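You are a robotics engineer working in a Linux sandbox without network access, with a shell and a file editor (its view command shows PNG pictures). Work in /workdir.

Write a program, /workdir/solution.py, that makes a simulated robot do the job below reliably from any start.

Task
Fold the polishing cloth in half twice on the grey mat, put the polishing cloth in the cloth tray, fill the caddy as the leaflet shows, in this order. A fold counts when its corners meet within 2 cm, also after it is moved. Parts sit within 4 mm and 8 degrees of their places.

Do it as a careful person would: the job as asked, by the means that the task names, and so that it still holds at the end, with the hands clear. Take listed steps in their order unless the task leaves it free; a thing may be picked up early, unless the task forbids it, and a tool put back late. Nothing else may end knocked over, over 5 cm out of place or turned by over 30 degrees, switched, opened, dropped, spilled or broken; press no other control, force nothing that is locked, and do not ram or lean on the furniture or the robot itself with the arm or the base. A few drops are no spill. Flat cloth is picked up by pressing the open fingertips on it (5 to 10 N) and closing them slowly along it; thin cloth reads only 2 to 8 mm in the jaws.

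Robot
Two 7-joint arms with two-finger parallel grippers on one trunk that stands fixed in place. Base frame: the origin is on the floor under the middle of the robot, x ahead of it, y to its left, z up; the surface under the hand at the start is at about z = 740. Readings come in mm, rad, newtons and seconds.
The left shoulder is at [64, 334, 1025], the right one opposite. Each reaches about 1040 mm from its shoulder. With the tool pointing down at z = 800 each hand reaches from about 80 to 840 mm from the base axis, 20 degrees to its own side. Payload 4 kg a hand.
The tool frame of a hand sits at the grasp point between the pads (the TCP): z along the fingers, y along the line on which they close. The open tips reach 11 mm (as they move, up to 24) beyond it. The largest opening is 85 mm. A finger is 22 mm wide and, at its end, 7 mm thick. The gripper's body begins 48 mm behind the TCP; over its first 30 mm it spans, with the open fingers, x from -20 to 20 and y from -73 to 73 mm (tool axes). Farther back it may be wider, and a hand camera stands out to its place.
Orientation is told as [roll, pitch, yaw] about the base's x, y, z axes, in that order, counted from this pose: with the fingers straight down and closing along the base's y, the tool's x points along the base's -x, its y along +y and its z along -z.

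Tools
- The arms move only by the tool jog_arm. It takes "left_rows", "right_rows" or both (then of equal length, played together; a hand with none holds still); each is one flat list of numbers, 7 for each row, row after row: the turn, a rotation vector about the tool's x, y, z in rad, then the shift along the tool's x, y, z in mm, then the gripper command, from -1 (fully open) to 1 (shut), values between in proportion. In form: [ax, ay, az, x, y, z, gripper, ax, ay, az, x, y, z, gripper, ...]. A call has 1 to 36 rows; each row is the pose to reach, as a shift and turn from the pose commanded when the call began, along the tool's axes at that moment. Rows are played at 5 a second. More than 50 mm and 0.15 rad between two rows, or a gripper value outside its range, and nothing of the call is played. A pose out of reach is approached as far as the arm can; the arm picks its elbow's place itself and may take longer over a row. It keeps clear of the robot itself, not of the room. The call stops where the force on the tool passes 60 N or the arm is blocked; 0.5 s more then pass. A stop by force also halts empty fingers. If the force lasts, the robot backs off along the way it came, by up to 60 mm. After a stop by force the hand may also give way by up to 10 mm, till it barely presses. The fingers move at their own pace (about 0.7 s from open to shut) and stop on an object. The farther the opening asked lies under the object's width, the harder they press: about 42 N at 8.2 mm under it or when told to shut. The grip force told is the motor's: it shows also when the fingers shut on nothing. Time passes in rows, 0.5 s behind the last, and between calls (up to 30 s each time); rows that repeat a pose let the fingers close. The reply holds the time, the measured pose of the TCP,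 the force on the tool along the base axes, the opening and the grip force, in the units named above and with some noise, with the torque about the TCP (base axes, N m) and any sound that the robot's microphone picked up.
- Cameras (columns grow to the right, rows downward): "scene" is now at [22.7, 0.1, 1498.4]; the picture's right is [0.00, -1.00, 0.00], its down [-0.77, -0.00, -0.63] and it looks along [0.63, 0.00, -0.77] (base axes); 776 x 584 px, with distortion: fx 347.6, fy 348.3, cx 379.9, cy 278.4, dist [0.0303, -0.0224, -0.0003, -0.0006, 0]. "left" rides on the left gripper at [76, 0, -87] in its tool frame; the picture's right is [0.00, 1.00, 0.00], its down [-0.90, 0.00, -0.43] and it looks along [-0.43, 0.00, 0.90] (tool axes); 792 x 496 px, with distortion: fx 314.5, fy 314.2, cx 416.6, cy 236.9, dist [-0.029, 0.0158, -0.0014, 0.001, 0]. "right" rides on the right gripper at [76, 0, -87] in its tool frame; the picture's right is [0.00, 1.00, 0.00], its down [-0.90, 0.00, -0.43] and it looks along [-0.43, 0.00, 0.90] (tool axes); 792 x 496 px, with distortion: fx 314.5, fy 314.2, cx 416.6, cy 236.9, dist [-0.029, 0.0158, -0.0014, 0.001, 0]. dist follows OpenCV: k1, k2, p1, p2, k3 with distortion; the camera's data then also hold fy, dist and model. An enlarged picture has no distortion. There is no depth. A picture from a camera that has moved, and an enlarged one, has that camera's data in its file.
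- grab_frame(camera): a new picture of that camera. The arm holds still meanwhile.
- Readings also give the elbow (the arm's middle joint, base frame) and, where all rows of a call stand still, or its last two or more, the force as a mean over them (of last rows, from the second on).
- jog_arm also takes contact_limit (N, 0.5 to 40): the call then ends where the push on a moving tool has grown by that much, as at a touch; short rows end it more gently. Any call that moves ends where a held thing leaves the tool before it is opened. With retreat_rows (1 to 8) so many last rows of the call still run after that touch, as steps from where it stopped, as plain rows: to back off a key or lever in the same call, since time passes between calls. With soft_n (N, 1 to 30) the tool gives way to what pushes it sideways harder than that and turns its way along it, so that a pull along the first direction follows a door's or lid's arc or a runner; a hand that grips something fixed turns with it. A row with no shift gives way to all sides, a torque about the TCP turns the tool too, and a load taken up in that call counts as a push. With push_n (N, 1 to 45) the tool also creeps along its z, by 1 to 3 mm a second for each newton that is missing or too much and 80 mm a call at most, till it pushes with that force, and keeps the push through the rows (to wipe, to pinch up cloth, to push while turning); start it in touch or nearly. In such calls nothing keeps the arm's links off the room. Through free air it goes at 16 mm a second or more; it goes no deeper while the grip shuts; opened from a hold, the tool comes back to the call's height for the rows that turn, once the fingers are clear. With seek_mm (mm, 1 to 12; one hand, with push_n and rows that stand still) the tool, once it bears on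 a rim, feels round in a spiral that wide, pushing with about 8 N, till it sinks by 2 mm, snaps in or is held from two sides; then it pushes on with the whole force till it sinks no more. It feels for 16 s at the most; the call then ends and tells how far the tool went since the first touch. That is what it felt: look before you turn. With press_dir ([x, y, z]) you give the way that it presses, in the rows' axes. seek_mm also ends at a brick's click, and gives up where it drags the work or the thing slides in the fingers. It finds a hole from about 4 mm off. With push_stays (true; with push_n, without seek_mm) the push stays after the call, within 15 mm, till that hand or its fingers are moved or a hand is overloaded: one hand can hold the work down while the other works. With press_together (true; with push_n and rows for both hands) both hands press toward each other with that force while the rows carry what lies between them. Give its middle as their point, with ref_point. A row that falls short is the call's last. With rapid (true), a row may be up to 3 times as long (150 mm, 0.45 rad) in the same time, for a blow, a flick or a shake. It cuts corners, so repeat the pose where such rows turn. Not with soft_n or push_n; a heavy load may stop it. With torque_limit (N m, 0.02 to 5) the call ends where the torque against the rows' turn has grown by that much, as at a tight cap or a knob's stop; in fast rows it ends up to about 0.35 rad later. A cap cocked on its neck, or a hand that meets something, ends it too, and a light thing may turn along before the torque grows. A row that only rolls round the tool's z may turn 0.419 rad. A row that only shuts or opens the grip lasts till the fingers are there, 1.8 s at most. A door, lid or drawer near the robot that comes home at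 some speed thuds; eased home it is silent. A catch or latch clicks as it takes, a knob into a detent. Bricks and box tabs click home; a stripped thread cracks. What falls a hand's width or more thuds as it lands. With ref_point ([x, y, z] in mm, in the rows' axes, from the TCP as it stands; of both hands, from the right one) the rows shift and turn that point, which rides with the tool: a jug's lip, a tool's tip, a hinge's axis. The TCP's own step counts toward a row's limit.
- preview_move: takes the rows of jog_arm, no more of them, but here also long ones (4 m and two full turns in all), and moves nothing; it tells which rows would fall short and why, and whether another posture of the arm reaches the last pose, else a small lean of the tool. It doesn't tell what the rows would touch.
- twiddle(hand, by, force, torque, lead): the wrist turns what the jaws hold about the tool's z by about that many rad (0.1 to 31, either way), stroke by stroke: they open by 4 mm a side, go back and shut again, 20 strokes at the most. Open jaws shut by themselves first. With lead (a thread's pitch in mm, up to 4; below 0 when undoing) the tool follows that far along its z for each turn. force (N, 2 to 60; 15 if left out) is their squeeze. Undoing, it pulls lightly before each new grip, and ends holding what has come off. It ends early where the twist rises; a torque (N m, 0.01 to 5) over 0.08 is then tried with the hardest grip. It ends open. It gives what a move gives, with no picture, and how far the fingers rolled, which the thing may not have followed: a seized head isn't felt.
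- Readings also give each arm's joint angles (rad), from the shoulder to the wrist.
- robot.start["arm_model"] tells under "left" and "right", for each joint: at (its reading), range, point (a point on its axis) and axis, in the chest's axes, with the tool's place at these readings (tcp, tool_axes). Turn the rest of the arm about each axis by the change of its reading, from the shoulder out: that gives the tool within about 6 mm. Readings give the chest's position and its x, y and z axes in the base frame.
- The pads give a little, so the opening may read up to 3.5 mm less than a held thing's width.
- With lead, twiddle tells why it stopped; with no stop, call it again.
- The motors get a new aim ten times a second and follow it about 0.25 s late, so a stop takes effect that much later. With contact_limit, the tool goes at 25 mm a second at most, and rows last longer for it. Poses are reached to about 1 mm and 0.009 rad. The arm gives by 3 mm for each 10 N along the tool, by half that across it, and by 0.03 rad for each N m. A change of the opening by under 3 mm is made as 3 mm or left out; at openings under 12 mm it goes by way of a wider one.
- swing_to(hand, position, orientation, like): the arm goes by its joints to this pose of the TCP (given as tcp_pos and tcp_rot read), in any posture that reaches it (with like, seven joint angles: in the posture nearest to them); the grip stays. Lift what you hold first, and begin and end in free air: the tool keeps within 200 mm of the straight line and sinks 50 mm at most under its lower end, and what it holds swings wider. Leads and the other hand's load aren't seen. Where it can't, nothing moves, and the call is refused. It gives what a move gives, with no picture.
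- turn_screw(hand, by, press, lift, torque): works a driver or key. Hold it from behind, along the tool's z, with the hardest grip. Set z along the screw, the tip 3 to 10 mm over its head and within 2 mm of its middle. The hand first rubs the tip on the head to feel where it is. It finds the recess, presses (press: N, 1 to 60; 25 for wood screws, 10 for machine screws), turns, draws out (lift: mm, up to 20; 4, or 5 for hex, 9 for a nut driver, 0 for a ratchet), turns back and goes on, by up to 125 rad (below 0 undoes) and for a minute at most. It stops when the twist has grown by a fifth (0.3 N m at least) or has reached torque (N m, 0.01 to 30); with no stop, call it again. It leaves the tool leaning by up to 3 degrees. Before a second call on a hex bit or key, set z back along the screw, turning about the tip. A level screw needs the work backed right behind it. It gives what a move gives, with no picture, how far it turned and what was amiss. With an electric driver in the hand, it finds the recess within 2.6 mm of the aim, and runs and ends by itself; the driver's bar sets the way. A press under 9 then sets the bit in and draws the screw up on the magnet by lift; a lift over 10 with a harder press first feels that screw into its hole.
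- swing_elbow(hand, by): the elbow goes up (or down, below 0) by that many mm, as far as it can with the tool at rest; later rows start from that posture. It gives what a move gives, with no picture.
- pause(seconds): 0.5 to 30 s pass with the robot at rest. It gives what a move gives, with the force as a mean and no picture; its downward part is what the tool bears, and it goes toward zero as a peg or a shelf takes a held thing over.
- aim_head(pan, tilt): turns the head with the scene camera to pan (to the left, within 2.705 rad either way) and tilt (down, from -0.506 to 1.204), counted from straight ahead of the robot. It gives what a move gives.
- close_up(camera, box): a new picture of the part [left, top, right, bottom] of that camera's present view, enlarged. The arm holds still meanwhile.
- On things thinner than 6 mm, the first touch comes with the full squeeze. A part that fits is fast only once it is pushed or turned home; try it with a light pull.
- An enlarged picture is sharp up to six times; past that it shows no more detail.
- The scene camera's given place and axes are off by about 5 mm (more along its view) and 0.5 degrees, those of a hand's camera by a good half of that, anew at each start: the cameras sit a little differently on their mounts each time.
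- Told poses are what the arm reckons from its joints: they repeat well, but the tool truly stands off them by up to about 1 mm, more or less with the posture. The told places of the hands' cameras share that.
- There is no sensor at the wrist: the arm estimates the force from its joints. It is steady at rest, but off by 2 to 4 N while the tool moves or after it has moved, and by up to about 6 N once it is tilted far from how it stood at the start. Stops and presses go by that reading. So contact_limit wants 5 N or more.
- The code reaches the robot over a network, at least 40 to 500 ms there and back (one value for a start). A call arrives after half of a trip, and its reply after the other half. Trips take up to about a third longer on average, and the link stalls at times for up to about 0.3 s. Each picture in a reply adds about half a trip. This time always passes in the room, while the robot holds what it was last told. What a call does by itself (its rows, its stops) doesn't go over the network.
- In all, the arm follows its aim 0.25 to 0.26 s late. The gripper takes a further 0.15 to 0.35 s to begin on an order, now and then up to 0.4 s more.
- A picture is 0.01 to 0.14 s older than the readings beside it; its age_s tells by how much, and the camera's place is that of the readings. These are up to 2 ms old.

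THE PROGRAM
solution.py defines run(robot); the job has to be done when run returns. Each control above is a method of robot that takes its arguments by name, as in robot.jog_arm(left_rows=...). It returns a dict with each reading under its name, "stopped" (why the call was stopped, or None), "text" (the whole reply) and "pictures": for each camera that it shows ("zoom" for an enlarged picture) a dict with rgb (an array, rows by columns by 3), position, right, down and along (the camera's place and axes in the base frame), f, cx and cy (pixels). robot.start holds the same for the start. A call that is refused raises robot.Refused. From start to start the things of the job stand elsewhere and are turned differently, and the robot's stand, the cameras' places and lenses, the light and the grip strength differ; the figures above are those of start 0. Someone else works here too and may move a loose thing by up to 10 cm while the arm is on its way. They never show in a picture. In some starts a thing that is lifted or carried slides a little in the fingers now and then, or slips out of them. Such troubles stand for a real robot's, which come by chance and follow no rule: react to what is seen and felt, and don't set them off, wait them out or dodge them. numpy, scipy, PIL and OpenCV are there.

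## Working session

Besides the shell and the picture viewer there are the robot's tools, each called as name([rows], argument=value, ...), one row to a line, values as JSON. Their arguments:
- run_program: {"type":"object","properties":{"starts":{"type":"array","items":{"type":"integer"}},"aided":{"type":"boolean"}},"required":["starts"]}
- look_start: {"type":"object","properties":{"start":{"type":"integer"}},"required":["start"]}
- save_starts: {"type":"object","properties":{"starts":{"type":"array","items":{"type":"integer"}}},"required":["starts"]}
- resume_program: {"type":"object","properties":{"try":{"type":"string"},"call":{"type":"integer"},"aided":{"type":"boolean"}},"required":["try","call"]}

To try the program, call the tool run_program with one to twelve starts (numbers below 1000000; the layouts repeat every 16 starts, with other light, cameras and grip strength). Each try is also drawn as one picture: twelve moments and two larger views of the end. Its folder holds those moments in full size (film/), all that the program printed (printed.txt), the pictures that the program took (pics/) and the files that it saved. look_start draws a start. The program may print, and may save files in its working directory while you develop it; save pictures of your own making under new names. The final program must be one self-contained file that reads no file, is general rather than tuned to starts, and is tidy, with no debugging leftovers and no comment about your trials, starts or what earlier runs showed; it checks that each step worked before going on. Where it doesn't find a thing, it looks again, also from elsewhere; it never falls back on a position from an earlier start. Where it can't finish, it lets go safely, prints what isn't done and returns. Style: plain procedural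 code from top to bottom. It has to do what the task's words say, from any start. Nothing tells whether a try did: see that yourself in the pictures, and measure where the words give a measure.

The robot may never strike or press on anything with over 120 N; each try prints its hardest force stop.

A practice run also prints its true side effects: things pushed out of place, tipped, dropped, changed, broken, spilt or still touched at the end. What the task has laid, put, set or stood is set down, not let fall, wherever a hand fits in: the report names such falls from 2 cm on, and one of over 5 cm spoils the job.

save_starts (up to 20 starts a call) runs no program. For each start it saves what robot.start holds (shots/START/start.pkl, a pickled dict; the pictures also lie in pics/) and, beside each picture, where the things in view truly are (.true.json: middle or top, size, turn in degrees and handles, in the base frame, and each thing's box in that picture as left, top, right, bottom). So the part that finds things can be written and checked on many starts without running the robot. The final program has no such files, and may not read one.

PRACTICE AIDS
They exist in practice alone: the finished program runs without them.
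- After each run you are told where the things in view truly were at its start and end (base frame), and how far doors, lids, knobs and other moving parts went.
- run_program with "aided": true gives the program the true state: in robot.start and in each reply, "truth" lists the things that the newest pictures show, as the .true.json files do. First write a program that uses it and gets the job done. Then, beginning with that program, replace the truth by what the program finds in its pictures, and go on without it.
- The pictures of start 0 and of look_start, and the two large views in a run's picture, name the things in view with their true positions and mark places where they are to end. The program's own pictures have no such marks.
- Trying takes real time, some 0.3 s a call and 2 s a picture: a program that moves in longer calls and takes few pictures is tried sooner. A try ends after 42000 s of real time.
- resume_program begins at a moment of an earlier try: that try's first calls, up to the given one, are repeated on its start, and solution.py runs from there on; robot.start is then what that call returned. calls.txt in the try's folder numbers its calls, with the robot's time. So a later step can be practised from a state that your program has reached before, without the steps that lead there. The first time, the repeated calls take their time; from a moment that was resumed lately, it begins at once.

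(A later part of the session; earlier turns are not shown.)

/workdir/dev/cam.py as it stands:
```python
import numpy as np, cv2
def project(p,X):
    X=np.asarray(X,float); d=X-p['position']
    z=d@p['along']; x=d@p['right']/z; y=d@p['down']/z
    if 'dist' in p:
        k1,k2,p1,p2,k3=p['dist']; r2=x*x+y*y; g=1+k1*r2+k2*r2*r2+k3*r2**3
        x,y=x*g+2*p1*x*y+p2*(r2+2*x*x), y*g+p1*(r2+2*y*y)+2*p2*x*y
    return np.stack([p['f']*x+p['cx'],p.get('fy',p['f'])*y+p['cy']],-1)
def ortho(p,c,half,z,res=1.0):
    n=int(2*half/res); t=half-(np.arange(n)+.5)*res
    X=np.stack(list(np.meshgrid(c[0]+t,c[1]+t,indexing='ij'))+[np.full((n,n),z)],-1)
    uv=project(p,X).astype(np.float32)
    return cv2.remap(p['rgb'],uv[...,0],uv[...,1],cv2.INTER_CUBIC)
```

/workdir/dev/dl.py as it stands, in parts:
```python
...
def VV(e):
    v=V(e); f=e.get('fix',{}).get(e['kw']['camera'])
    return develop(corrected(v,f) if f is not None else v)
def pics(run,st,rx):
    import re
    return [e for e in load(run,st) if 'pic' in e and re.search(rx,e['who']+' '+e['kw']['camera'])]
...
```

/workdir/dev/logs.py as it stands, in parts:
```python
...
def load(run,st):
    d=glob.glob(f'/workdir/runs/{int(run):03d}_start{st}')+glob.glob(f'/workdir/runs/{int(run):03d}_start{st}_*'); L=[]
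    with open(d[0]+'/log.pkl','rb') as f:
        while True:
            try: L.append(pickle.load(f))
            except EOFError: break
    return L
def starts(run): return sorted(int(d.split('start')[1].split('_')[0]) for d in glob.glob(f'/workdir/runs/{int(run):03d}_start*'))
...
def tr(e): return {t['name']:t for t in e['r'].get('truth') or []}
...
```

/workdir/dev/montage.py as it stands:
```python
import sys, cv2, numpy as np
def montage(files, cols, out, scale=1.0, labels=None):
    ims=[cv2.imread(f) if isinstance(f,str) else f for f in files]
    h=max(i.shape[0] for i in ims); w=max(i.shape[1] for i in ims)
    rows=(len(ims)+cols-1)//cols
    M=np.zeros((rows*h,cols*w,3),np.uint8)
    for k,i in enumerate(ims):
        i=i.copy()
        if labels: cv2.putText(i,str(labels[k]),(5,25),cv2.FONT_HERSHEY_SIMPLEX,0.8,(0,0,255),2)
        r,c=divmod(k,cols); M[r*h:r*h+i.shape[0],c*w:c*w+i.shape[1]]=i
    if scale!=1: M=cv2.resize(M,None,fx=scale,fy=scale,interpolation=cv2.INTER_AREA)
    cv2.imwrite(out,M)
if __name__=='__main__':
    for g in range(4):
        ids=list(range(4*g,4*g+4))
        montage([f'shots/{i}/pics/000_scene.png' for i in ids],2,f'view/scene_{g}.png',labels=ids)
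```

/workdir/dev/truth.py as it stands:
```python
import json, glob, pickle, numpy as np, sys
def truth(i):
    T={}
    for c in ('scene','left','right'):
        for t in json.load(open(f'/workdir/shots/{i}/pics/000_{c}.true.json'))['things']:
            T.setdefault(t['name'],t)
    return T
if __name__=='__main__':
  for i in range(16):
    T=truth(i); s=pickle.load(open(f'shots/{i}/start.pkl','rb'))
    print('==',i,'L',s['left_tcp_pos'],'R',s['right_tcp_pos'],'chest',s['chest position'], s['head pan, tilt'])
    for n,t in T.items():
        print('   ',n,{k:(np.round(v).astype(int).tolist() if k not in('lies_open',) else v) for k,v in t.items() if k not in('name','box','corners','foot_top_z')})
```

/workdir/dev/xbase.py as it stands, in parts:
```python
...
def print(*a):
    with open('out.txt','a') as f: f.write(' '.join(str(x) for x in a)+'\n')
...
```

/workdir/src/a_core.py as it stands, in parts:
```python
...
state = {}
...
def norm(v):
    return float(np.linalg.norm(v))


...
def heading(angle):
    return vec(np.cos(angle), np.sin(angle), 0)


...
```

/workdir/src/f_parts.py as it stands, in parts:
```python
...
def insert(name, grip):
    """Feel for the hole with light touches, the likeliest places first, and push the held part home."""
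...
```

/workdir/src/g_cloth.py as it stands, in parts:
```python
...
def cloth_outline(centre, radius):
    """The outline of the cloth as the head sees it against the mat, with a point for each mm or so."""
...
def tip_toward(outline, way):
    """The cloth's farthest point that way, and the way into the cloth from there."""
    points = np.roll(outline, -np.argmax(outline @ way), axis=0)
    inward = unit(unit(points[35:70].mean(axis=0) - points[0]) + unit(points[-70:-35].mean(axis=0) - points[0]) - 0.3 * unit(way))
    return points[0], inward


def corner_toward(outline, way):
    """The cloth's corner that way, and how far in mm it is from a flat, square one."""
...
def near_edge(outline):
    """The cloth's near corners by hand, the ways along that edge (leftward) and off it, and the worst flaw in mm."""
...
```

View /workdir/view/a.png

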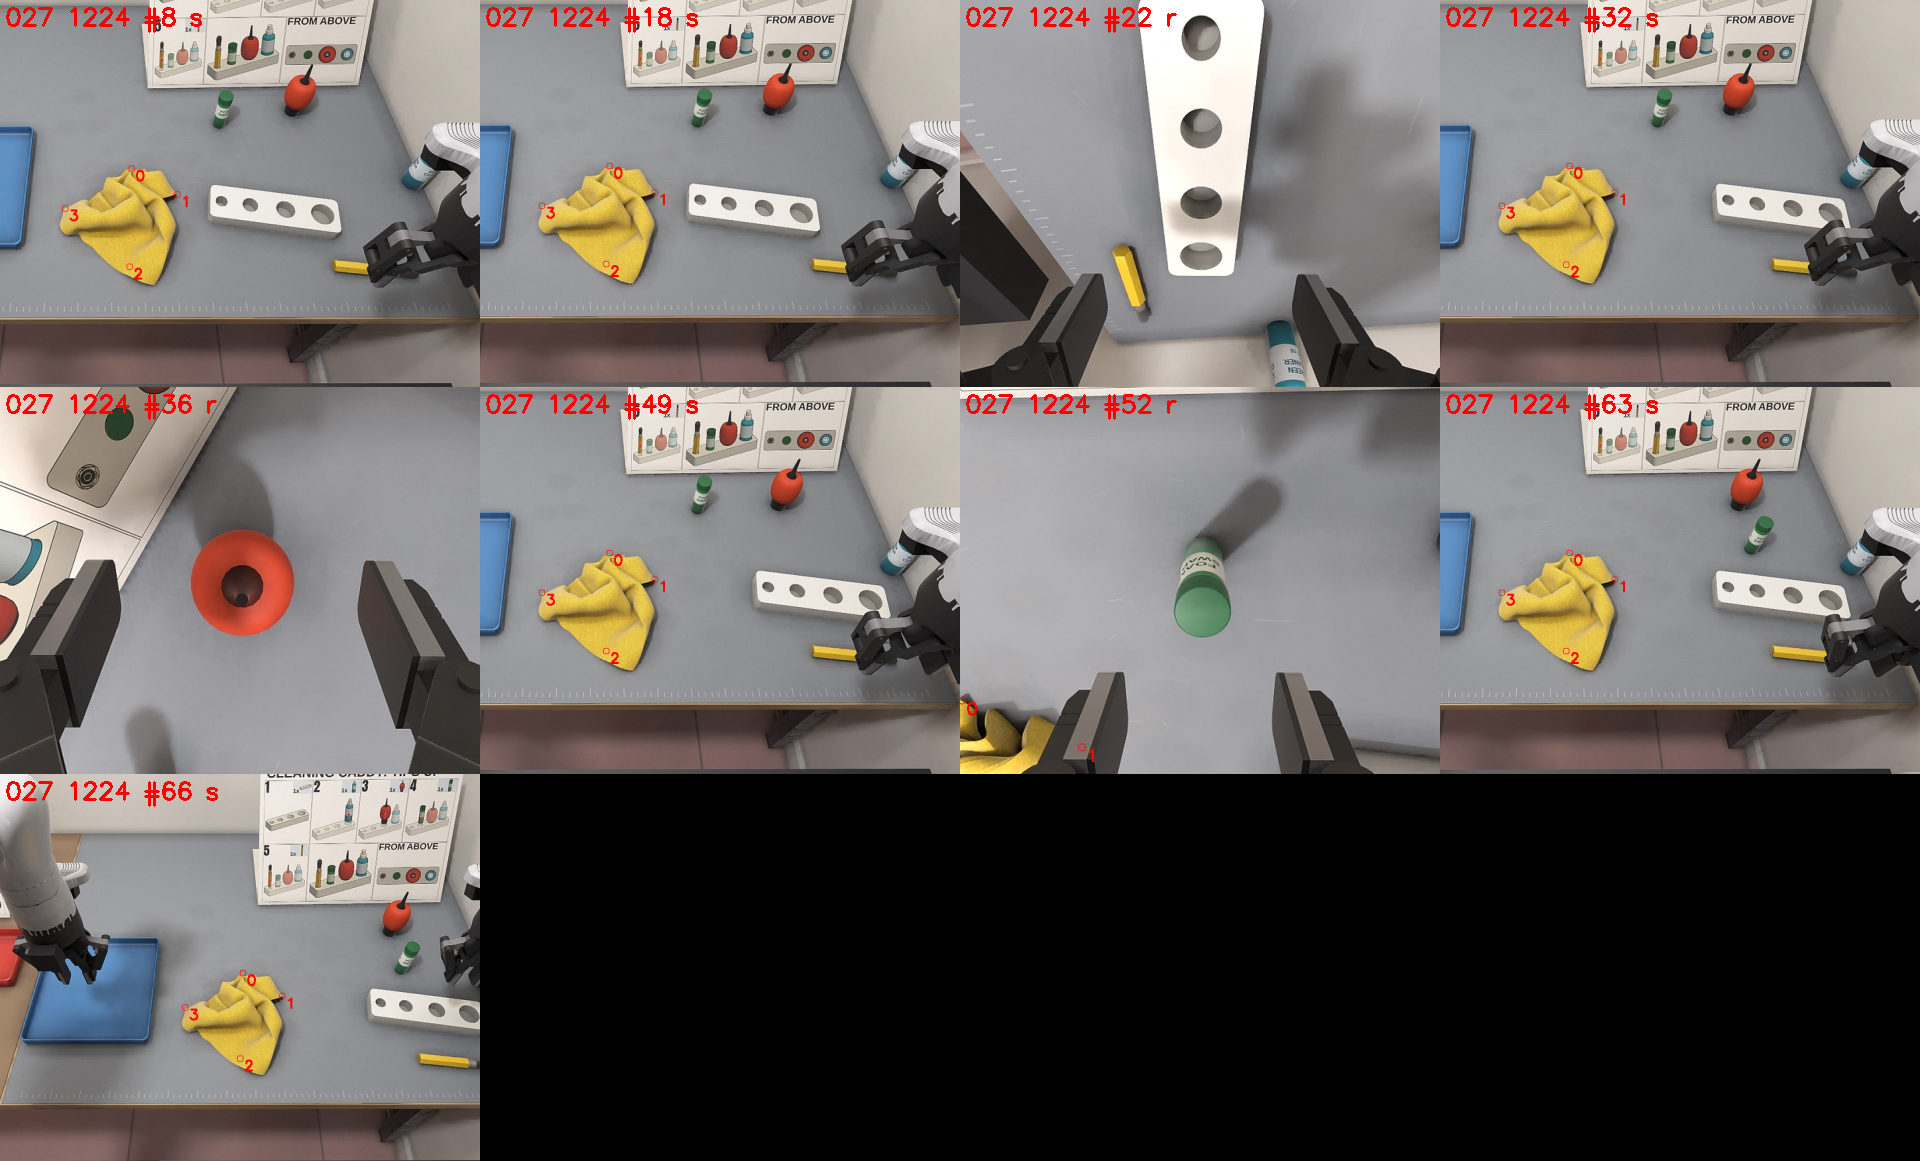

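```bash
cd /workdir && python3 - <<'EOF'
import sys; sys.path.insert(0,'/workdir/dev')
from logs import *
last=None; L=load('027',1224)
for e in L:
    t=tr(e).get('dust blower')
    if t:
        p=np.round([v for k,v in t.items() if isinstance(v,list) and len(v)==3][0])
        if last is None or np.abs(p-last).max()>2: print(e['n'],e['who'],p,'prev seen',n0 if last is not None else 0)
        last=p; n0=e['n']
print(t)
EOF
grep -n '^#\(7[0-9]\|8[0-9]\|9[0-9]\) ' runs/027_start1224/out.txt | cut -c1-250
```

```text
1 get_ready<experiment [ 633. -353.  804.] prev seen 0
40 take<shift_part<move_away [ 635. -352.  826.] prev seen 39
41 go<travel<set_down [ 614. -363.  826.] prev seen 40
42 set_down<shift_part<move_away [ 615. -363.  804.] prev seen 41
90 carry<carry_abreast<spread [ 611. -367.  801.] prev seen 89
91 release<spread<fold_all [ 623. -451.  766.] prev seen 90
{'name': 'dust blower', 'centre': [623.0, -451.0, 766.0], 'size': [50.0, 50.0, 128.0], 'yaw': -4.0, 'tilt': 85, 'foot_top_z': [725.0, 806.0]}
160:#70 [167 446] jog_a carry<take_near_side<spread |r [327.1,-64.1,775.1] F[1,1,0] w2.5 e[269,-200,1366] j0.36 
161:#71 [170 470] jog_a sweep<pinch<take_near_side |l [371.7,24.5,787.1] F[-1,0,-1] w50.4 e[230,136,1357] j0.63 
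162:#72 [172 493] jog_a sweep<pinch<take_near_side |l [372.5,23.5,763.2] F[0,0,6] w50.4 e[242,125,1344] j0.62 
164:#73 [175 523] jog_a sweep<pinch<take_near_side |l [392.0,10.4,767.2] F[-3,0,8] w3.6 e[249,121,1337] j0.71 
166:#74 [179 578] jog_a carry<carry_abreast<hang_taut |l [347.2,-12.3,1128.0] F[-2,-6,1] w3.6 e[61,336,1446] j0.74 |r [344.9,-135.2,1126.6] F[0,7,-1] w2.9 e[10,-360,1442] j0.62 
167:#75 [181 604] jog_a carry<carry_abreast<hang_taut |l [346.6,-9.2,1128.3] F[0,-6,0] w3.6 e[59,337,1446] j0.74 |r [344.7,-138.8,1127.1] F[0,5,-2] w2.5 e[9,-360,1441] j0.62 stopped in row 5 (right hand): the force on the tool changed by as much as w
169:#76 [183 627] jog_a carry<carry_abreast<hang_taut |l [347.6,-10.1,1123.0] F[0,-2,0] w3.6 e[61,336,1446] j0.73 |r [347.7,-135.8,1122.4] F[0,4,0] w2.5 e[14,-358,1442] j0.62 
170:#77 [188 677] jog_a carry<carry_abreast<lay_out |l [629.9,-13.2,812.3] F[-1,-1,2] w3.6 e[355,157,1270] j1.12 |r [631.4,-130.7,812.6] F[1,-1,-1] w2.5 e[360,-202,1291] j1.08 
171:#78 [188 683] close cloth_outline<lay_out<spread scene
174:#79 [190 704] jog_a carry<carry_abreast<spread |l [607.4,-8.0,806.0] F[-1,-3,0] w3.6 e[378,253,1289] j1.03 |r [607.8,-136.3,806.1] F[-2,3,-3] w2.5 e[375,-289,1301] j0.92 
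175:#80 [191 721] jog_a release<spread<fold_all |r [608.2,-137.3,809.2] F[0,2,-3] w23.8 e[374,-289,1302] j0.93 
176:#81 [193 742] jog_a release<spread<fold_all |r [605.8,-147.9,879.1] F[0,1,-2] w36.4 e[338,-292,1338] j0.95 
178:#82 [195 769] jog_a sweep<pinch<spread |r [425.2,-74.6,784.0] F[1,0,-1] w44.6 e[230,-111,1341] j0.65 
179:#83 [198 795] jog_a sweep<pinch<spread |r [425.8,-74.6,762.5] F[1,-2,9] w45.4 e[243,-104,1329] j0.64 
181:#84 [200 828] jog_a sweep<pinch<spread |r [446.0,-72.3,765.3] F[-2,-1,11] w2.5 e[251,-102,1323] j0.71 
183:#85 [204 873] jog_a carry<carry_abreast<hang_taut |l [347.1,30.4,1123.3] F[-2,-2,0] w3.6 e[44,347,1445] j0.69 |r [347.4,-176.1,1122.7] F[1,1,-2] w2.5 e[9,-354,1442] j0.62 
184:#86 [211 960] jog_a carry<carry_abreast<hang_taut |l [347.2,89.8,1123.5] F[-1,-2,0] w3.6 e[23,356,1443] j0.64 |r [347.2,-235.4,1122.8] F[0,2,-2] w2.5 e[15,-348,1443] j0.62 
186:#87 [213 985] jog_a carry<carry_abreast<hang_taut |l [347.4,88.3,1123.2] F[0,-2,0] w3.6 e[24,356,1443] j0.64 |r [347.2,-234.0,1122.5] F[0,1,-3] w2.5 e[15,-348,1443] j0.62 
187:#88 [217 1038] jog_a carry<carry_abreast<lay_out |l [630.3,84.4,812.8] F[0,-1,0] w3.6 e[354,185,1289] j1.11 |r [631.3,-228.6,813.1] F[0,3,-2] w2.5 e[371,-233,1291] j1.00 
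188:#89 [217 1044] close cloth_outline<lay_out<spread scene
191:#90 [220 1067] jog_a carry<carry_abreast<spread |l [606.8,90.5,806.4] F[-2,-2,0] w3.6 e[373,272,1300] j0.94 |r [612.0,-235.7,818.6] F[0,3,18] w2.5 e[373,-293,1304] j0.94 
192:#91 [221 1085] jog_a release<spread<fold_all |l [607.6,91.5,809.8] F[-1,-1,1] w23.8 e[371,272,1302] j0.95 
193:#92 [223 1099] jog_a release<spread<fold_all |l [605.1,101.8,879.7] F[-2,-1,0] w35.6 e[335,276,1339] j0.97 
195:#93 [225 1119] jog_a sweep<pinch<spread |l [464.6,-1.5,784.1] F[-1,-1,0] w43.6 e[241,73,1305] j0.95 
196:#94 [228 1137] jog_a sweep<pinch<spread |l [466.4,-1.5,762.6] F[-2,0,8] w44.3 e[249,68,1294] j0.93 
198:#95 [230 1160] jog_a sweep<pinch<spread |l [486.0,-4.2,765.4] F[-5,0,11] w1.4 e[261,68,1286] j1.01 
200:#96 [234 1190] jog_a carry<carry_abreast<hang_taut |l [346.8,68.3,1123.6] F[-2,0,-1] w1.4 e[31,358,1444] j0.65 |r [347.3,-215.1,1122.8] F[0,1,-2] w2.5 e[10,-358,1442] j0.63 
201:#97 [237 1209] jog_a carry<carry_abreast<hang_taut |l [346.5,80.7,1123.5] F[0,-4,0] w1.4 e[27,361,1443] j0.64 |r [347.4,-227.4,1122.1] F[0,5,0] w2.5 e[13,-356,1442] j0.63 stopped in row 9 (left hand): the force on the tool changed by as much as w
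203:#98 [239 1222] jog_a carry<carry_abreast<hang_taut |l [346.6,79.2,1124.4] F[-2,-3,0] w1.4 e[28,360,1443] j0.65 |r [346.4,-225.8,1125.7] F[1,3,-2] w2.5 e[10,-357,1442] j0.64 
204:#99 [243 1253] jog_a carry<carry_abreast<lay_out |l [630.1,72.6,814.4] F[-1,-4,1] w1.4 e[350,170,1284] j1.08 |r [630.3,-218.6,815.0] F[0,2,-1] w2.5 e[370,-223,1288] j0.98 
```

```bash
cd /workdir && cat dev/ed.py && cp -r src dev/src_ctx10 && cat > dev/p7.py <<'EOF'
exec(open('/workdir/dev/dl.py').read())
import pickle,os
def note(*a): pass
TRUTH={}
if not os.path.exists('/tmp/O.pkl'):
  O=[]
  for run in ('024','026','027'):
    for st in starts(run):
      for e in pics(run,st,'^cloth_outline<(lay_out|trail)<spread'):
        if 'state' not in e: continue
        state.update(pickle.loads(e['state'])); v=VV(e); look=lambda *a:v
        try: o=cloth_outline(0,0)
        except Failed: continue
        O.append((run,st,e['n'],o,np.array(tr(e)['polishing cloth']['own_corners']),state['origin']))
  pickle.dump(O,open('/tmp/O.pkl','wb'))
O=pickle.load(open('/tmp/O.pkl','rb'))
for w,spreadang in ((1e3,0),(0.3,0.8),(0.2,0.8),(0.1,0.8),(0.1,1.1),(0.05,0.8)):
  bad=[];N=0
  for run,st,n,o,k,org in O:
    state['origin']=org
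    if near_edge(o)[3]<15: continue
    N+=1
    opts=[(*tip_toward(o,heading(a)),corner_toward(o,heading(a))[1]) for a in np.pi+np.linspace(-spreadang,spreadang,5)]
    t=min(opts,key=lambda t:t[2]+w*t[0][0]); d=np.linalg.norm((k-t[0])[:,:2],axis=1)
    if d.min()>14: bad.append((st,n,round(t[2]),round(d.min())))
  print(w,spreadang,N,len(bad),bad)
EOF
python3 dev/p7.py
```

```text
def ed(f,*pairs):
    p='/workdir/src/'+f; s=open(p).read()
    for a,b in zip(pairs[::2],pairs[1::2]):
        if isinstance(a,tuple):
            i=s.index(a[0]); j=s.index(a[1],i) if a[1] else len(s); s=s[:i]+b+s[j:]
        else:
            assert a in s, (f,a); s=s.replace(a,b)
    open(p,'w').write(s)
1000.0 0 73 18 [(1062, 77, 2, 104), (1062, 88, 14, 52), (1062, 110, 13, 18), (1204, 57, 25, 114), (1204, 74, 25, 41), (1204, 93, 10, 44), (1204, 99, 16, 62), (1244, 37, 26, 67), (1255, 122, 17, 22), (1255, 147, 19, 24), (1255, 160, 6, 16), (1255, 182, 32, 22), (1275, 146, 21, 33), (1275, 152, 72, 94), (1275, 182, 25, 112), (1310, 117, 13, 25), (1310, 128, 27, 125), (1310, 161, 7, 38)]
0.3 0.8 73 11 [(1062, 77, 2, 104), (1062, 88, 14, 52), (1204, 74, 14, 38), (1204, 99, 16, 76), (1255, 128, 9, 31), (1255, 160, 6, 16), (1255, 194, 16, 15), (1275, 146, 21, 33), (1275, 152, 13, 53), (1310, 117, 13, 25), (1310, 161, 7, 38)]
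0.2 0.8 73 11 [(1062, 77, 2, 104), (1062, 88, 14, 52), (1204, 74, 14, 38), (1204, 99, 16, 76), (1255, 128, 9, 31), (1255, 160, 6, 16), (1255, 194, 16, 15), (1275, 146, 21, 33), (1275, 152, 13, 53), (1310, 117, 13, 25), (1310, 161, 7, 38)]
0.1 0.8 73 13 [(1062, 77, 2, 104), (1062, 88, 14, 52), (1062, 110, 3, 22), (1067, 33, 2, 91), (1204, 74, 14, 38), (1204, 99, 16, 76), (1255, 128, 9, 31), (1255, 160, 6, 16), (1255, 194, 16, 15), (1275, 146, 21, 33), (1275, 152, 13, 53), (1310, 117, 13, 25), (1310, 161, 7, 38)]
0.1 1.1 73 14 [(1057, 47, 5, 59), (1062, 77, 2, 104), (1062, 88, 14, 52), (1062, 110, 3, 22), (1067, 33, 2, 91), (1204, 74, 25, 41), (1204, 99, 16, 76), (1255, 128, 9, 35), (1255, 160, 6, 16), (1255, 194, 15, 19), (1275, 146, 21, 33), (1275, 152, 29, 73), (1310, 117, 13, 25), (1310, 161, 7, 38)]
0.05 0.8 73 14 [(1062, 77, 2, 104), (1062, 88, 14, 52), (1062, 110, 3, 22), (1067, 33, 2, 91), (1204, 74, 14, 38), (1204, 99, 16, 76), (1255, 128, 9, 31), (1255, 160, 6, 16), (1255, 194, 16, 15), (1275, 146, 21, 33), (1275, 152, 13, 53), (1275, 201, 3, 26), (1310, 117, 13, 25), (1310, 161, 7, 38)]
```

```bash
cd /workdir && python3 - <<'EOF'
import pickle,numpy as np
S=pickle.load(open('dev/pk_027.pkl','rb'))
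for st in (1171,1193,1224,1293,1327,1334):
    print(st)
    L=[s for s in S if s['st']==st]; L.sort(key=lambda s:s['n'])
    l=[s for s in L if s['stage']==1][-1]; k=l['k']; print('  fold1: 0-3',np.round(k[0]-k[3]),'1-2',np.round(k[1]-k[2]),'len',np.round(np.linalg.norm(k[3]-k[2])))
    for s in L:
        if s['stage']>1: k=s['k']-s['k'][2]; print('  ',s['stage'],'1:',k[1].round(),'0:',k[0].round(),'3:',k[3].round())
EOF
```

```text
1171
  fold1: 0-3 [ 0. -2.  3.] 1-2 [ 2.  9. 11.] len 316.0
   2 1: [-3.  7.  6.] 0: [ 1.  4. 13.] 3: [-4. 25. 11.]
   2 1: [ 1. -7.  6.] 0: [  5. -17.   8.] 3: [ 0. -4. 10.]
   3 1: [ 2. -6.  6.] 0: [  7. -13.  11.] 3: [ 9.  4. 10.]
   3 1: [-2. -8.  6.] 0: [  3. -16.  10.] 3: [ 3.  1. 10.]
1193
  fold1: 0-3 [-3. -7.  0.] 1-2 [0. 5. 9.] len 315.0
   2 1: [-3.  6.  2.] 0: [-8. 12. 19.] 3: [-7.  8. 23.]
   2 1: [-3.  6.  2.] 0: [-6.  6. 19.] 3: [-3.  0. 22.]
   3 1: [2. 6. 5.] 0: [ 1. 13. 21.] 3: [ 4. 12. 21.]
   3 1: [ 2. -2.  8.] 0: [-3. -2. 13.] 3: [-1. -4. 14.]
1224
  fold1: 0-3 [ 2. -7.  5.] 1-2 [2. 0. 9.] len 311.0
   2 1: [-1.  6.  8.] 0: [7. 0. 6.] 3: [3. 9. 9.]
   2 1: [-2.  6.  7.] 0: [ 5. -1.  5.] 3: [2. 1. 8.]
   3 1: [1. 4. 8.] 0: [7. 0. 9.] 3: [ 1. 22.  9.]
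   3 1: [-1.  2.  4.] 0: [  2. -15.   5.] 3: [-5.  0. 13.]
1293
  fold1: 0-3 [-2. -4.  0.] 1-2 [ 1. -5.  5.] len 308.0
   2 1: [-2.  1.  6.] 0: [-3. 10.  8.] 3: [-3. 44.  6.]
   2 1: [-2.  1.  7.] 0: [ 1. -2.  7.] 3: [-1.  8.  8.]
   2 1: [-2.  1.  7.] 0: [ 0. -2.  7.] 3: [-1.  1.  9.]
   3 1: [1. 0. 7.] 0: [ 7. -3.  9.] 3: [ 4. 16.  9.]
   3 1: [1. 0. 7.] 0: [ 7. -3.  7.] 3: [ 3. 12.  9.]
   3 1: [1. 0. 7.] 0: [ 7. -3.  7.] 3: [3. 2. 9.]
1327
  fold1: 0-3 [ 1. -1.  7.] 1-2 [5. 1. 6.] len 314.0
   2 1: [5. 2. 6.] 0: [8. 3. 8.] 3: [ 1. 16. 13.]
   2 1: [5. 1. 6.] 0: [ 8. -4.  6.] 3: [ 2.  2. 13.]
   3 1: [4. 5. 5.] 0: [ 4. 18.  5.] 3: [ 6. 33.  9.]
   3 1: [3. 2. 5.] 0: [ 4. -3.  6.] 3: [ 5.  1. 13.]
1334
  fold1: 0-3 [ 0. -5.  2.] 1-2 [ 3. -2.  4.] len 310.0
   2 1: [ 1. -2.  4.] 0: [ 5. -6. 18.] 3: [-3.  4. 20.]
   2 1: [-5. -2.  8.] 0: [ 3. -8.  9.] 3: [-3. -3. 15.]
   3 1: [ 1. -1.  8.] 0: [14. -6. 13.] 3: [ 8.  9. 13.]
   3 1: [ 1. -1.  8.] 0: [13. -7. 11.] 3: [ 3.  5. 14.]
```

```bash
cd /workdir && python3 - <<'EOF'
import re,glob,json,numpy as np
for d in sorted(glob.glob('runs/02[67]_start*')):
    flat=None
    for l in open(d+'/out.txt'):
        w=l.split()
        if w[:2]==['K','flat']: flat=np.array(json.loads(w[2]))
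        if w[:1]==['taut']: span=float(w[2])
        if w[:2]==['K','peek'] and flat is not None:
            k=np.array(json.loads(w[2])); o=np.argsort(flat[:,0]); near=sorted(o[:2],key=lambda i:-flat[i,1]); far=sorted(o[2:],key=lambda i:-flat[i,1])
            print(d[-4:],round(span),'skew',flat[near[0],0]-flat[near[1],0],'bottom moved',(k-flat)[near,:2].tolist(),'top-bot',(k[far]-k[near])[:,:2].tolist()); break
EOF
```

```text
1056 283 skew -30 bottom moved [[7, 1], [-6, 0]] top-bot [[-12, -15], [14, -7]]
1057 285 skew -42 bottom moved [[-2, -2], [5, -1]] top-bot [[8, -23], [-2, -8]]
1058 286 skew -22 bottom moved [[10, 1], [-7, 0]] top-bot [[-22, -19], [15, -9]]
1060 286 skew -3 bottom moved [[2, 1], [-3, 0]] top-bot [[-9, -9], [10, -7]]
1064 285 skew -13 bottom moved [[11, 0], [-9, 1]] top-bot [[-9, -11], [16, 5]]
1066 285 skew -17 bottom moved [[2, 1], [-2, 0]] top-bot [[1, -1], [1, 15]]
1067 282 skew -16 bottom moved [[-1, 0], [-1, -1]] top-bot [[0, -8], [10, -5]]
1069 286 skew -21 bottom moved [[10, 0], [-6, 0]] top-bot [[-12, -7], [5, 13]]
1070 282 skew -11 bottom moved [[-1, 0], [1, 0]] top-bot [[2, -10], [13, -7]]
1071 289 skew -23 bottom moved [[7, 0], [-5, -1]] top-bot [[-7, -7], [4, 10]]
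1157 281 skew -7 bottom moved [[2, 0], [-1, -1]] top-bot [[47, -29], [14, -8]]
1171 284 skew -24 bottom moved [[7, 0], [-4, 0]] top-bot [[-5, 2], [4, 24]]
1193 284 skew -23 bottom moved [[0, 0], [-1, 0]] top-bot [[1, 2], [-4, 12]]
1224 282 skew 0 bottom moved [[0, 0], [-1, 0]] top-bot [[-8, -12], [11, -3]]
1275 284 skew -18 bottom moved [[8, -1], [-5, -1]] top-bot [[-3, -9], [10, 9]]
1293 297 skew -16 bottom moved [[3, 1], [-2, 1]] top-bot [[-5, -9], [2, -8]]
1310 281 skew -37 bottom moved [[-1, -2], [10, -8]] top-bot [[28, -16], [5, -1]]
1327 306 skew -30 bottom moved [[15, 0], [-9, -3]] top-bot [[-11, -13], [15, -7]]
1334 284 skew -28 bottom moved [[-1, 0], [0, -3]] top-bot [[3, -2], [7, 4]]
```

```bash
cd /workdir; wc -l src/*.py dev/lc.py dev/j2.py; cat dev/build.sh; cat src/a_core.py
```

```text
  244 src/a_core.py
  112 src/c_camera.py
  186 src/d_things.py
  122 src/e_paths.py
  326 src/f_parts.py
  469 src/g_cloth.py
  107 src/x_run.py
   51 src/z_dev.py
   50 dev/lc.py
   23 dev/j2.py
 1690 total
#!/bin/bash
# dev/build.sh [experiment files]  -> solution.py with the spy;   dev/build.sh final -> clean solution.py
cd /workdir
if [ "$1" = final ]; then cat src/[a-y]_*.py | grep -v '#dbg$' > solution.py; else cat src/[a-y]_*.py "$@" src/z_dev.py > solution.py; fi
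python3 -m py_compile solution.py && date
"""Fold the polishing cloth twice, lay it in the tray, then fill the cleaning caddy.

Lengths are in mm, angles in rad, places in the robot's base frame.
"""
import cv2
import numpy as np
from scipy.fft import irfft2, rfft2
from scipy.optimize import least_squares, minimize
from scipy.spatial.distance import cdist
from scipy.spatial.transform import Rotation

HANDS = ("left", "right")
SIDE = {"left": 1, "right": -1}
OTHER = {"left": "right", "right": "left"}
X, Y, Z = np.eye(3)
TOOL_DOWN = np.diag([-1.0, 1.0, -1.0])
TABLE = 740.0
OPEN = 85.0

SHOULDER = {"left": np.array([60.0, 332.0, 1025.0]), "right": np.array([60.0, -332.0, 1025.0])}
UPPER_ARM, FOREARM, WRIST_TO_TCP = 421.0, 314.5, 309.5
JOINT_SIGN = {"left": np.array([-1, 1, 1, 1, 1, 1, 1]), "right": np.array([1, 1, -1, 1, -1, 1, -1])}
JOINT_LIMIT = np.array([3.054, 2.199, 3.054, 2.53, 3.054, 2.042, 3.054])

MAT = (690, 910)
TRAY = (230, 22)
LEAFLET = 420
CLOTH = 315
CADDY = (204, 58, 28)
COLOURS = {"teal": (187, 19, 0.17), "red": (9, 16, 0.55), "green": (135, 32, 0.2), "yellow": (48, 14, 0.38), "blue": (209, 13, 0.33)}
# In the leaflet's order. Shapes are rings (height, radius) from the foot up; a hole is (place along the caddy, diameter).
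PARTS = {
    "cleaner bottle": {
        "colour": "teal", "width": 34, "squeeze": 28, "middle": 44, "grip": 72, "slope": 0, "label": True,
        "hole": (76, 35.6),
        "shape": [("colour", [(0, 17), (28, 17)]), ("unsure", [(28, 17), (68, 17)]), ("colour", [(68, 17), (76, 17), (82, 11)]),
                  ("white", [(82, 9.5), (97, 9.5), (112, 6.5)])]},
    "dust blower": {
        "colour": "red", "width": 50, "squeeze": 40, "middle": 57, "grip": 59, "slope": 0.2, "label": False,
        "hole": (18, 29.6),
        "shape": [("black", [(0, 14), (26, 14)]),
                  ("colour", [(26, 14), (33, 20), (44, 24), (57, 25), (70, 24.5), (81, 21), (89, 13)]),
                  ("black", [(89, 9), (98, 4)]), ("black", [(98, 4), (128, 2)])]},
    "swab tube": {
        "colour": "green", "width": 24, "squeeze": 19, "middle": 42, "grip": 72, "slope": 0, "label": True,
        "hole": (-38, 24.6),
        "shape": [("colour", [(0, 11.5), (30, 11.5)]), ("white", [(30, 11.5), (61, 11.5)]), ("colour", [(61, 11.5), (68, 11.5)]),
                  ("colour", [(68, 12.5), (83, 12.5)])]},
    "lens brush": {
        "colour": "yellow", "width": 17, "squeeze": 9, "middle": 42, "grip": 64, "slope": 0, "label": False,
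        "hole": (-84, 19),
        "shape": [("colour", [(0, 8.6), (84, 8.6)]), ("unsure", [(84, 6), (98, 6)]), ("black", [(98, 6), (115, 7.5), (125, 5)])]},
}
HOLE_DEPTH = 23

state = {}


class Failed(Exception):
    """A step did not work out."""


def need(condition, trouble):
    if not condition:
        raise Failed(trouble)


# ---------------------------------------------------------------- geometry

def vec(*values):
    return np.array(values, float)


def norm(v):
    return float(np.linalg.norm(v))


def unit(v):
    return np.asarray(v, float) / (norm(v) + 1e-12)


def level(p, z=0.0):
    return vec(p[0], p[1], z)


def heading(angle):
    return vec(np.cos(angle), np.sin(angle), 0)


def bearing(v):
    return float(np.arctan2(v[1], v[0]))


def wrap(angle):
    return (angle + np.pi) % (2 * np.pi) - np.pi


def spin(axis, angle):
    return Rotation.from_rotvec(unit(axis) * angle).as_matrix()


def turn_between(first, second):
    return Rotation.from_matrix(second @ first.T).as_rotvec()


def upright(camera_side):
    """The tool straight down, with its camera on the given side."""
    x = unit(level(camera_side))
    return np.column_stack([x, np.cross(-Z, x), -Z])


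def pointed(R, toward, angle):
    """The tool tipped so that its fingers point more toward a level direction."""
    return spin(np.cross(-Z, level(toward)), angle) @ R


def tip_length(gap):
    """How far the fingertips reach beyond the TCP at this opening."""
    return 24 - 57.15 + np.sqrt(57.15 ** 2 - (gap / 2 - 6.2) ** 2)


def tips_at(p, R, gap=0.0):
    """The waypoint that has the middle of the fingertips at p."""
    return p - tip_length(gap) * R[:, 2], R, gap


# ---------------------------------------------------------------- arms

def pose(hand):
    now = state["now"]
    R = Rotation.from_euler("xyz", now[hand + "_tcp_rot"]).as_matrix() @ TOOL_DOWN
    return np.array(now[hand + "_tcp_pos"], float), R


def tips(hand):
    p, R = pose(hand)
    return p + tip_length(state["gap"][hand]) * R[:, 2]


def width(hand):
    return state["now"][hand + "_gripper_width"]


def joints(hand):
    return np.array(state["now"][hand + "_joint angles"])


def move(ways, step=40.0, hold=0, **options):
    """Play each hand's waypoints (place, rotation, opening; None keeps it) in straight lines.

    Returns whether the hands got there.
    """
    ways = {hand: way if isinstance(way, list) else [way] for hand, way in ways.items()}
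    last = {hand: (*state["aim"][hand], state["gap"][hand]) for hand in ways}
    rows = {hand: [] for hand in ways}
    for goals in zip(*ways.values()):
        count, legs = 1, {}
        for hand, goal in zip(ways, goals):
            goal = (*goal, None, None)
            p, R, gap = (old if new is None else new for old, new in zip(last[hand], goal))
            turn = Rotation.from_matrix(last[hand][1].T @ R).as_rotvec()
            count = max(count, int(np.ceil(max(norm(p - last[hand][0]) / step, norm(turn) / 0.145))))
            legs[hand] = (*last[hand][:2], p - last[hand][0], turn, gap)
            last[hand] = (p, R, gap)
        for hand, (p, R, shift, turn, gap) in legs.items():
            rows[hand] += [(p + shift * k, R @ Rotation.from_rotvec(turn * k).as_matrix(), gap)
                           for k in np.arange(1, count + 1) / count]
    rows = {hand: played + played[-1:] * hold for hand, played in rows.items()}
    while rows[hand]:
        count = safe_rows(rows.get("right", []), 92)
        if count == 0:
            if joints("right")[5] > 0.25 and elbow_strayed("right") > 25:
                state["now"] = state["robot"].swing_elbow(hand="right", by=150)
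            count = safe_rows(rows["right"], 92) or min(safe_rows(rows["right"], 62), 4)
            need(count, "the right elbow would come too near the wall")
        lists = {}
        for hand in ways:
            p0, R0 = state["aim"][hand]
            lists[hand + "_rows"] = [
                float(number) for p, R, gap in rows[hand][:count]
                for number in (*Rotation.from_matrix(R0.T @ R).as_rotvec(), *R0.T @ (p - p0), 1 - 2 * gap / OPEN)]
        state["now"] = now = state["robot"].jog_arm(**lists, **options)
        arrived = not now["stopped"] and "out of reach" not in now["text"]
        for hand in ways:
            p, R, state["gap"][hand] = rows[hand][:count][-1]
            state["aim"][hand] = (p, R) if arrived and "push_n" not in options else pose(hand)
            del rows[hand][:count]
        if not arrived:
            return False
    return True


def arm_at(hand, angles):
    """The tool's place and rotation, the joints' places and their axes at these joint angles."""
    model, R, shift, points, axes = state["arms"][hand], np.eye(3), state["now"]["chest position"], [], []
    for at, point, axis, angle in zip(model["at"], model["point"], model["axis"], angles):
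        points.append(R @ point + shift)
        axes.append(R @ axis)
        turn = spin(axes[-1], angle - at)
        R, shift = turn @ R, turn @ (shift - points[-1]) + points[-1]
    return R @ model["tcp"] + shift, R @ np.transpose(model["tool_axes"]), np.array(points), np.array(axes)


def elbow_strayed(hand):
    """How far the elbow is from its highest place."""
    return norm(state["now"][hand + "_elbow"] - posture(hand, *state["aim"][hand])[1])


def safe_rows(rows, margin):
    """How many of these rows the right arm can play, by the least joint motion, before its elbow nears the wall."""
    angles, wall = joints("right"), state.get("wall", -490)
    first = arm_at("right", angles)[2][3, 1]
    for count, (p, R, _) in enumerate(rows[:36]):
        for _ in range(3):
            at, turned, points, axes = arm_at("right", angles)
            slopes = np.hstack([np.cross(axes, at - points) / 1000, axes]).T
            angles = angles + np.linalg.lstsq(slopes, np.append((p - at) / 1000, turn_between(turned, R)), rcond=0.01)[0]
        if points[3, 1] < min(np.clip(posture("right", p, R)[1][1] - 20, wall + 62, wall + margin), max(first - 2, wall + 56)):
            return count
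    return 36


def swing(hand, p, R):
    """Go by the joints to a pose in free air, ending with the elbow up."""
    rot = Rotation.from_matrix(R @ TOOL_DOWN).as_euler("xyz")
    state["now"] = now = state["robot"].swing_to(hand=hand, position=[float(v) for v in p], orientation=list(map(float, rot)),
                                                 like=[float(v) for v in posture(hand, p, R)[0]])
    state["aim"][hand] = pose(hand)
    need(not now["stopped"], f"the {hand} arm was stopped on its way")


def posture(hand, p, R):
    """Joint angles, elbow place and room to the arm's limits (rad) at a pose, with the elbow up."""
    wrist, shoulder = p - WRIST_TO_TCP * R[:, 2], SHOULDER[hand]
    span, line = norm(wrist - shoulder), unit(wrist - shoulder)
    hinge = unit(np.cross(Z, line))
    along = min((UPPER_ARM ** 2 - FOREARM ** 2 + span ** 2) / (2 * span), UPPER_ARM)
    upper = along * line + np.sqrt(UPPER_ARM ** 2 - along ** 2) * np.cross(line, hinge)
    fore = unit(wrist - shoulder - upper)
    M = np.array([np.cross(hinge, fore), hinge, fore]) @ R @ np.diag([-1.0, -1.0, 1.0])
    angles = vec(bearing(line), np.arctan2(upper @ unit(level(line)), upper[2]), 0, np.arccos(np.clip(fore @ unit(upper), -1, 1)),
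                 np.arctan2(M[1, 2], M[0, 2]), np.arccos(np.clip(M[2, 2], -1, 1)), np.arctan2(M[2, 1], -M[2, 0]))
    room = min(*(JOINT_LIMIT - np.abs(angles)), angles[3] - 0.1, angles[5] - 0.2)
    return angles * JOINT_SIGN[hand], shoulder + upper, room
```

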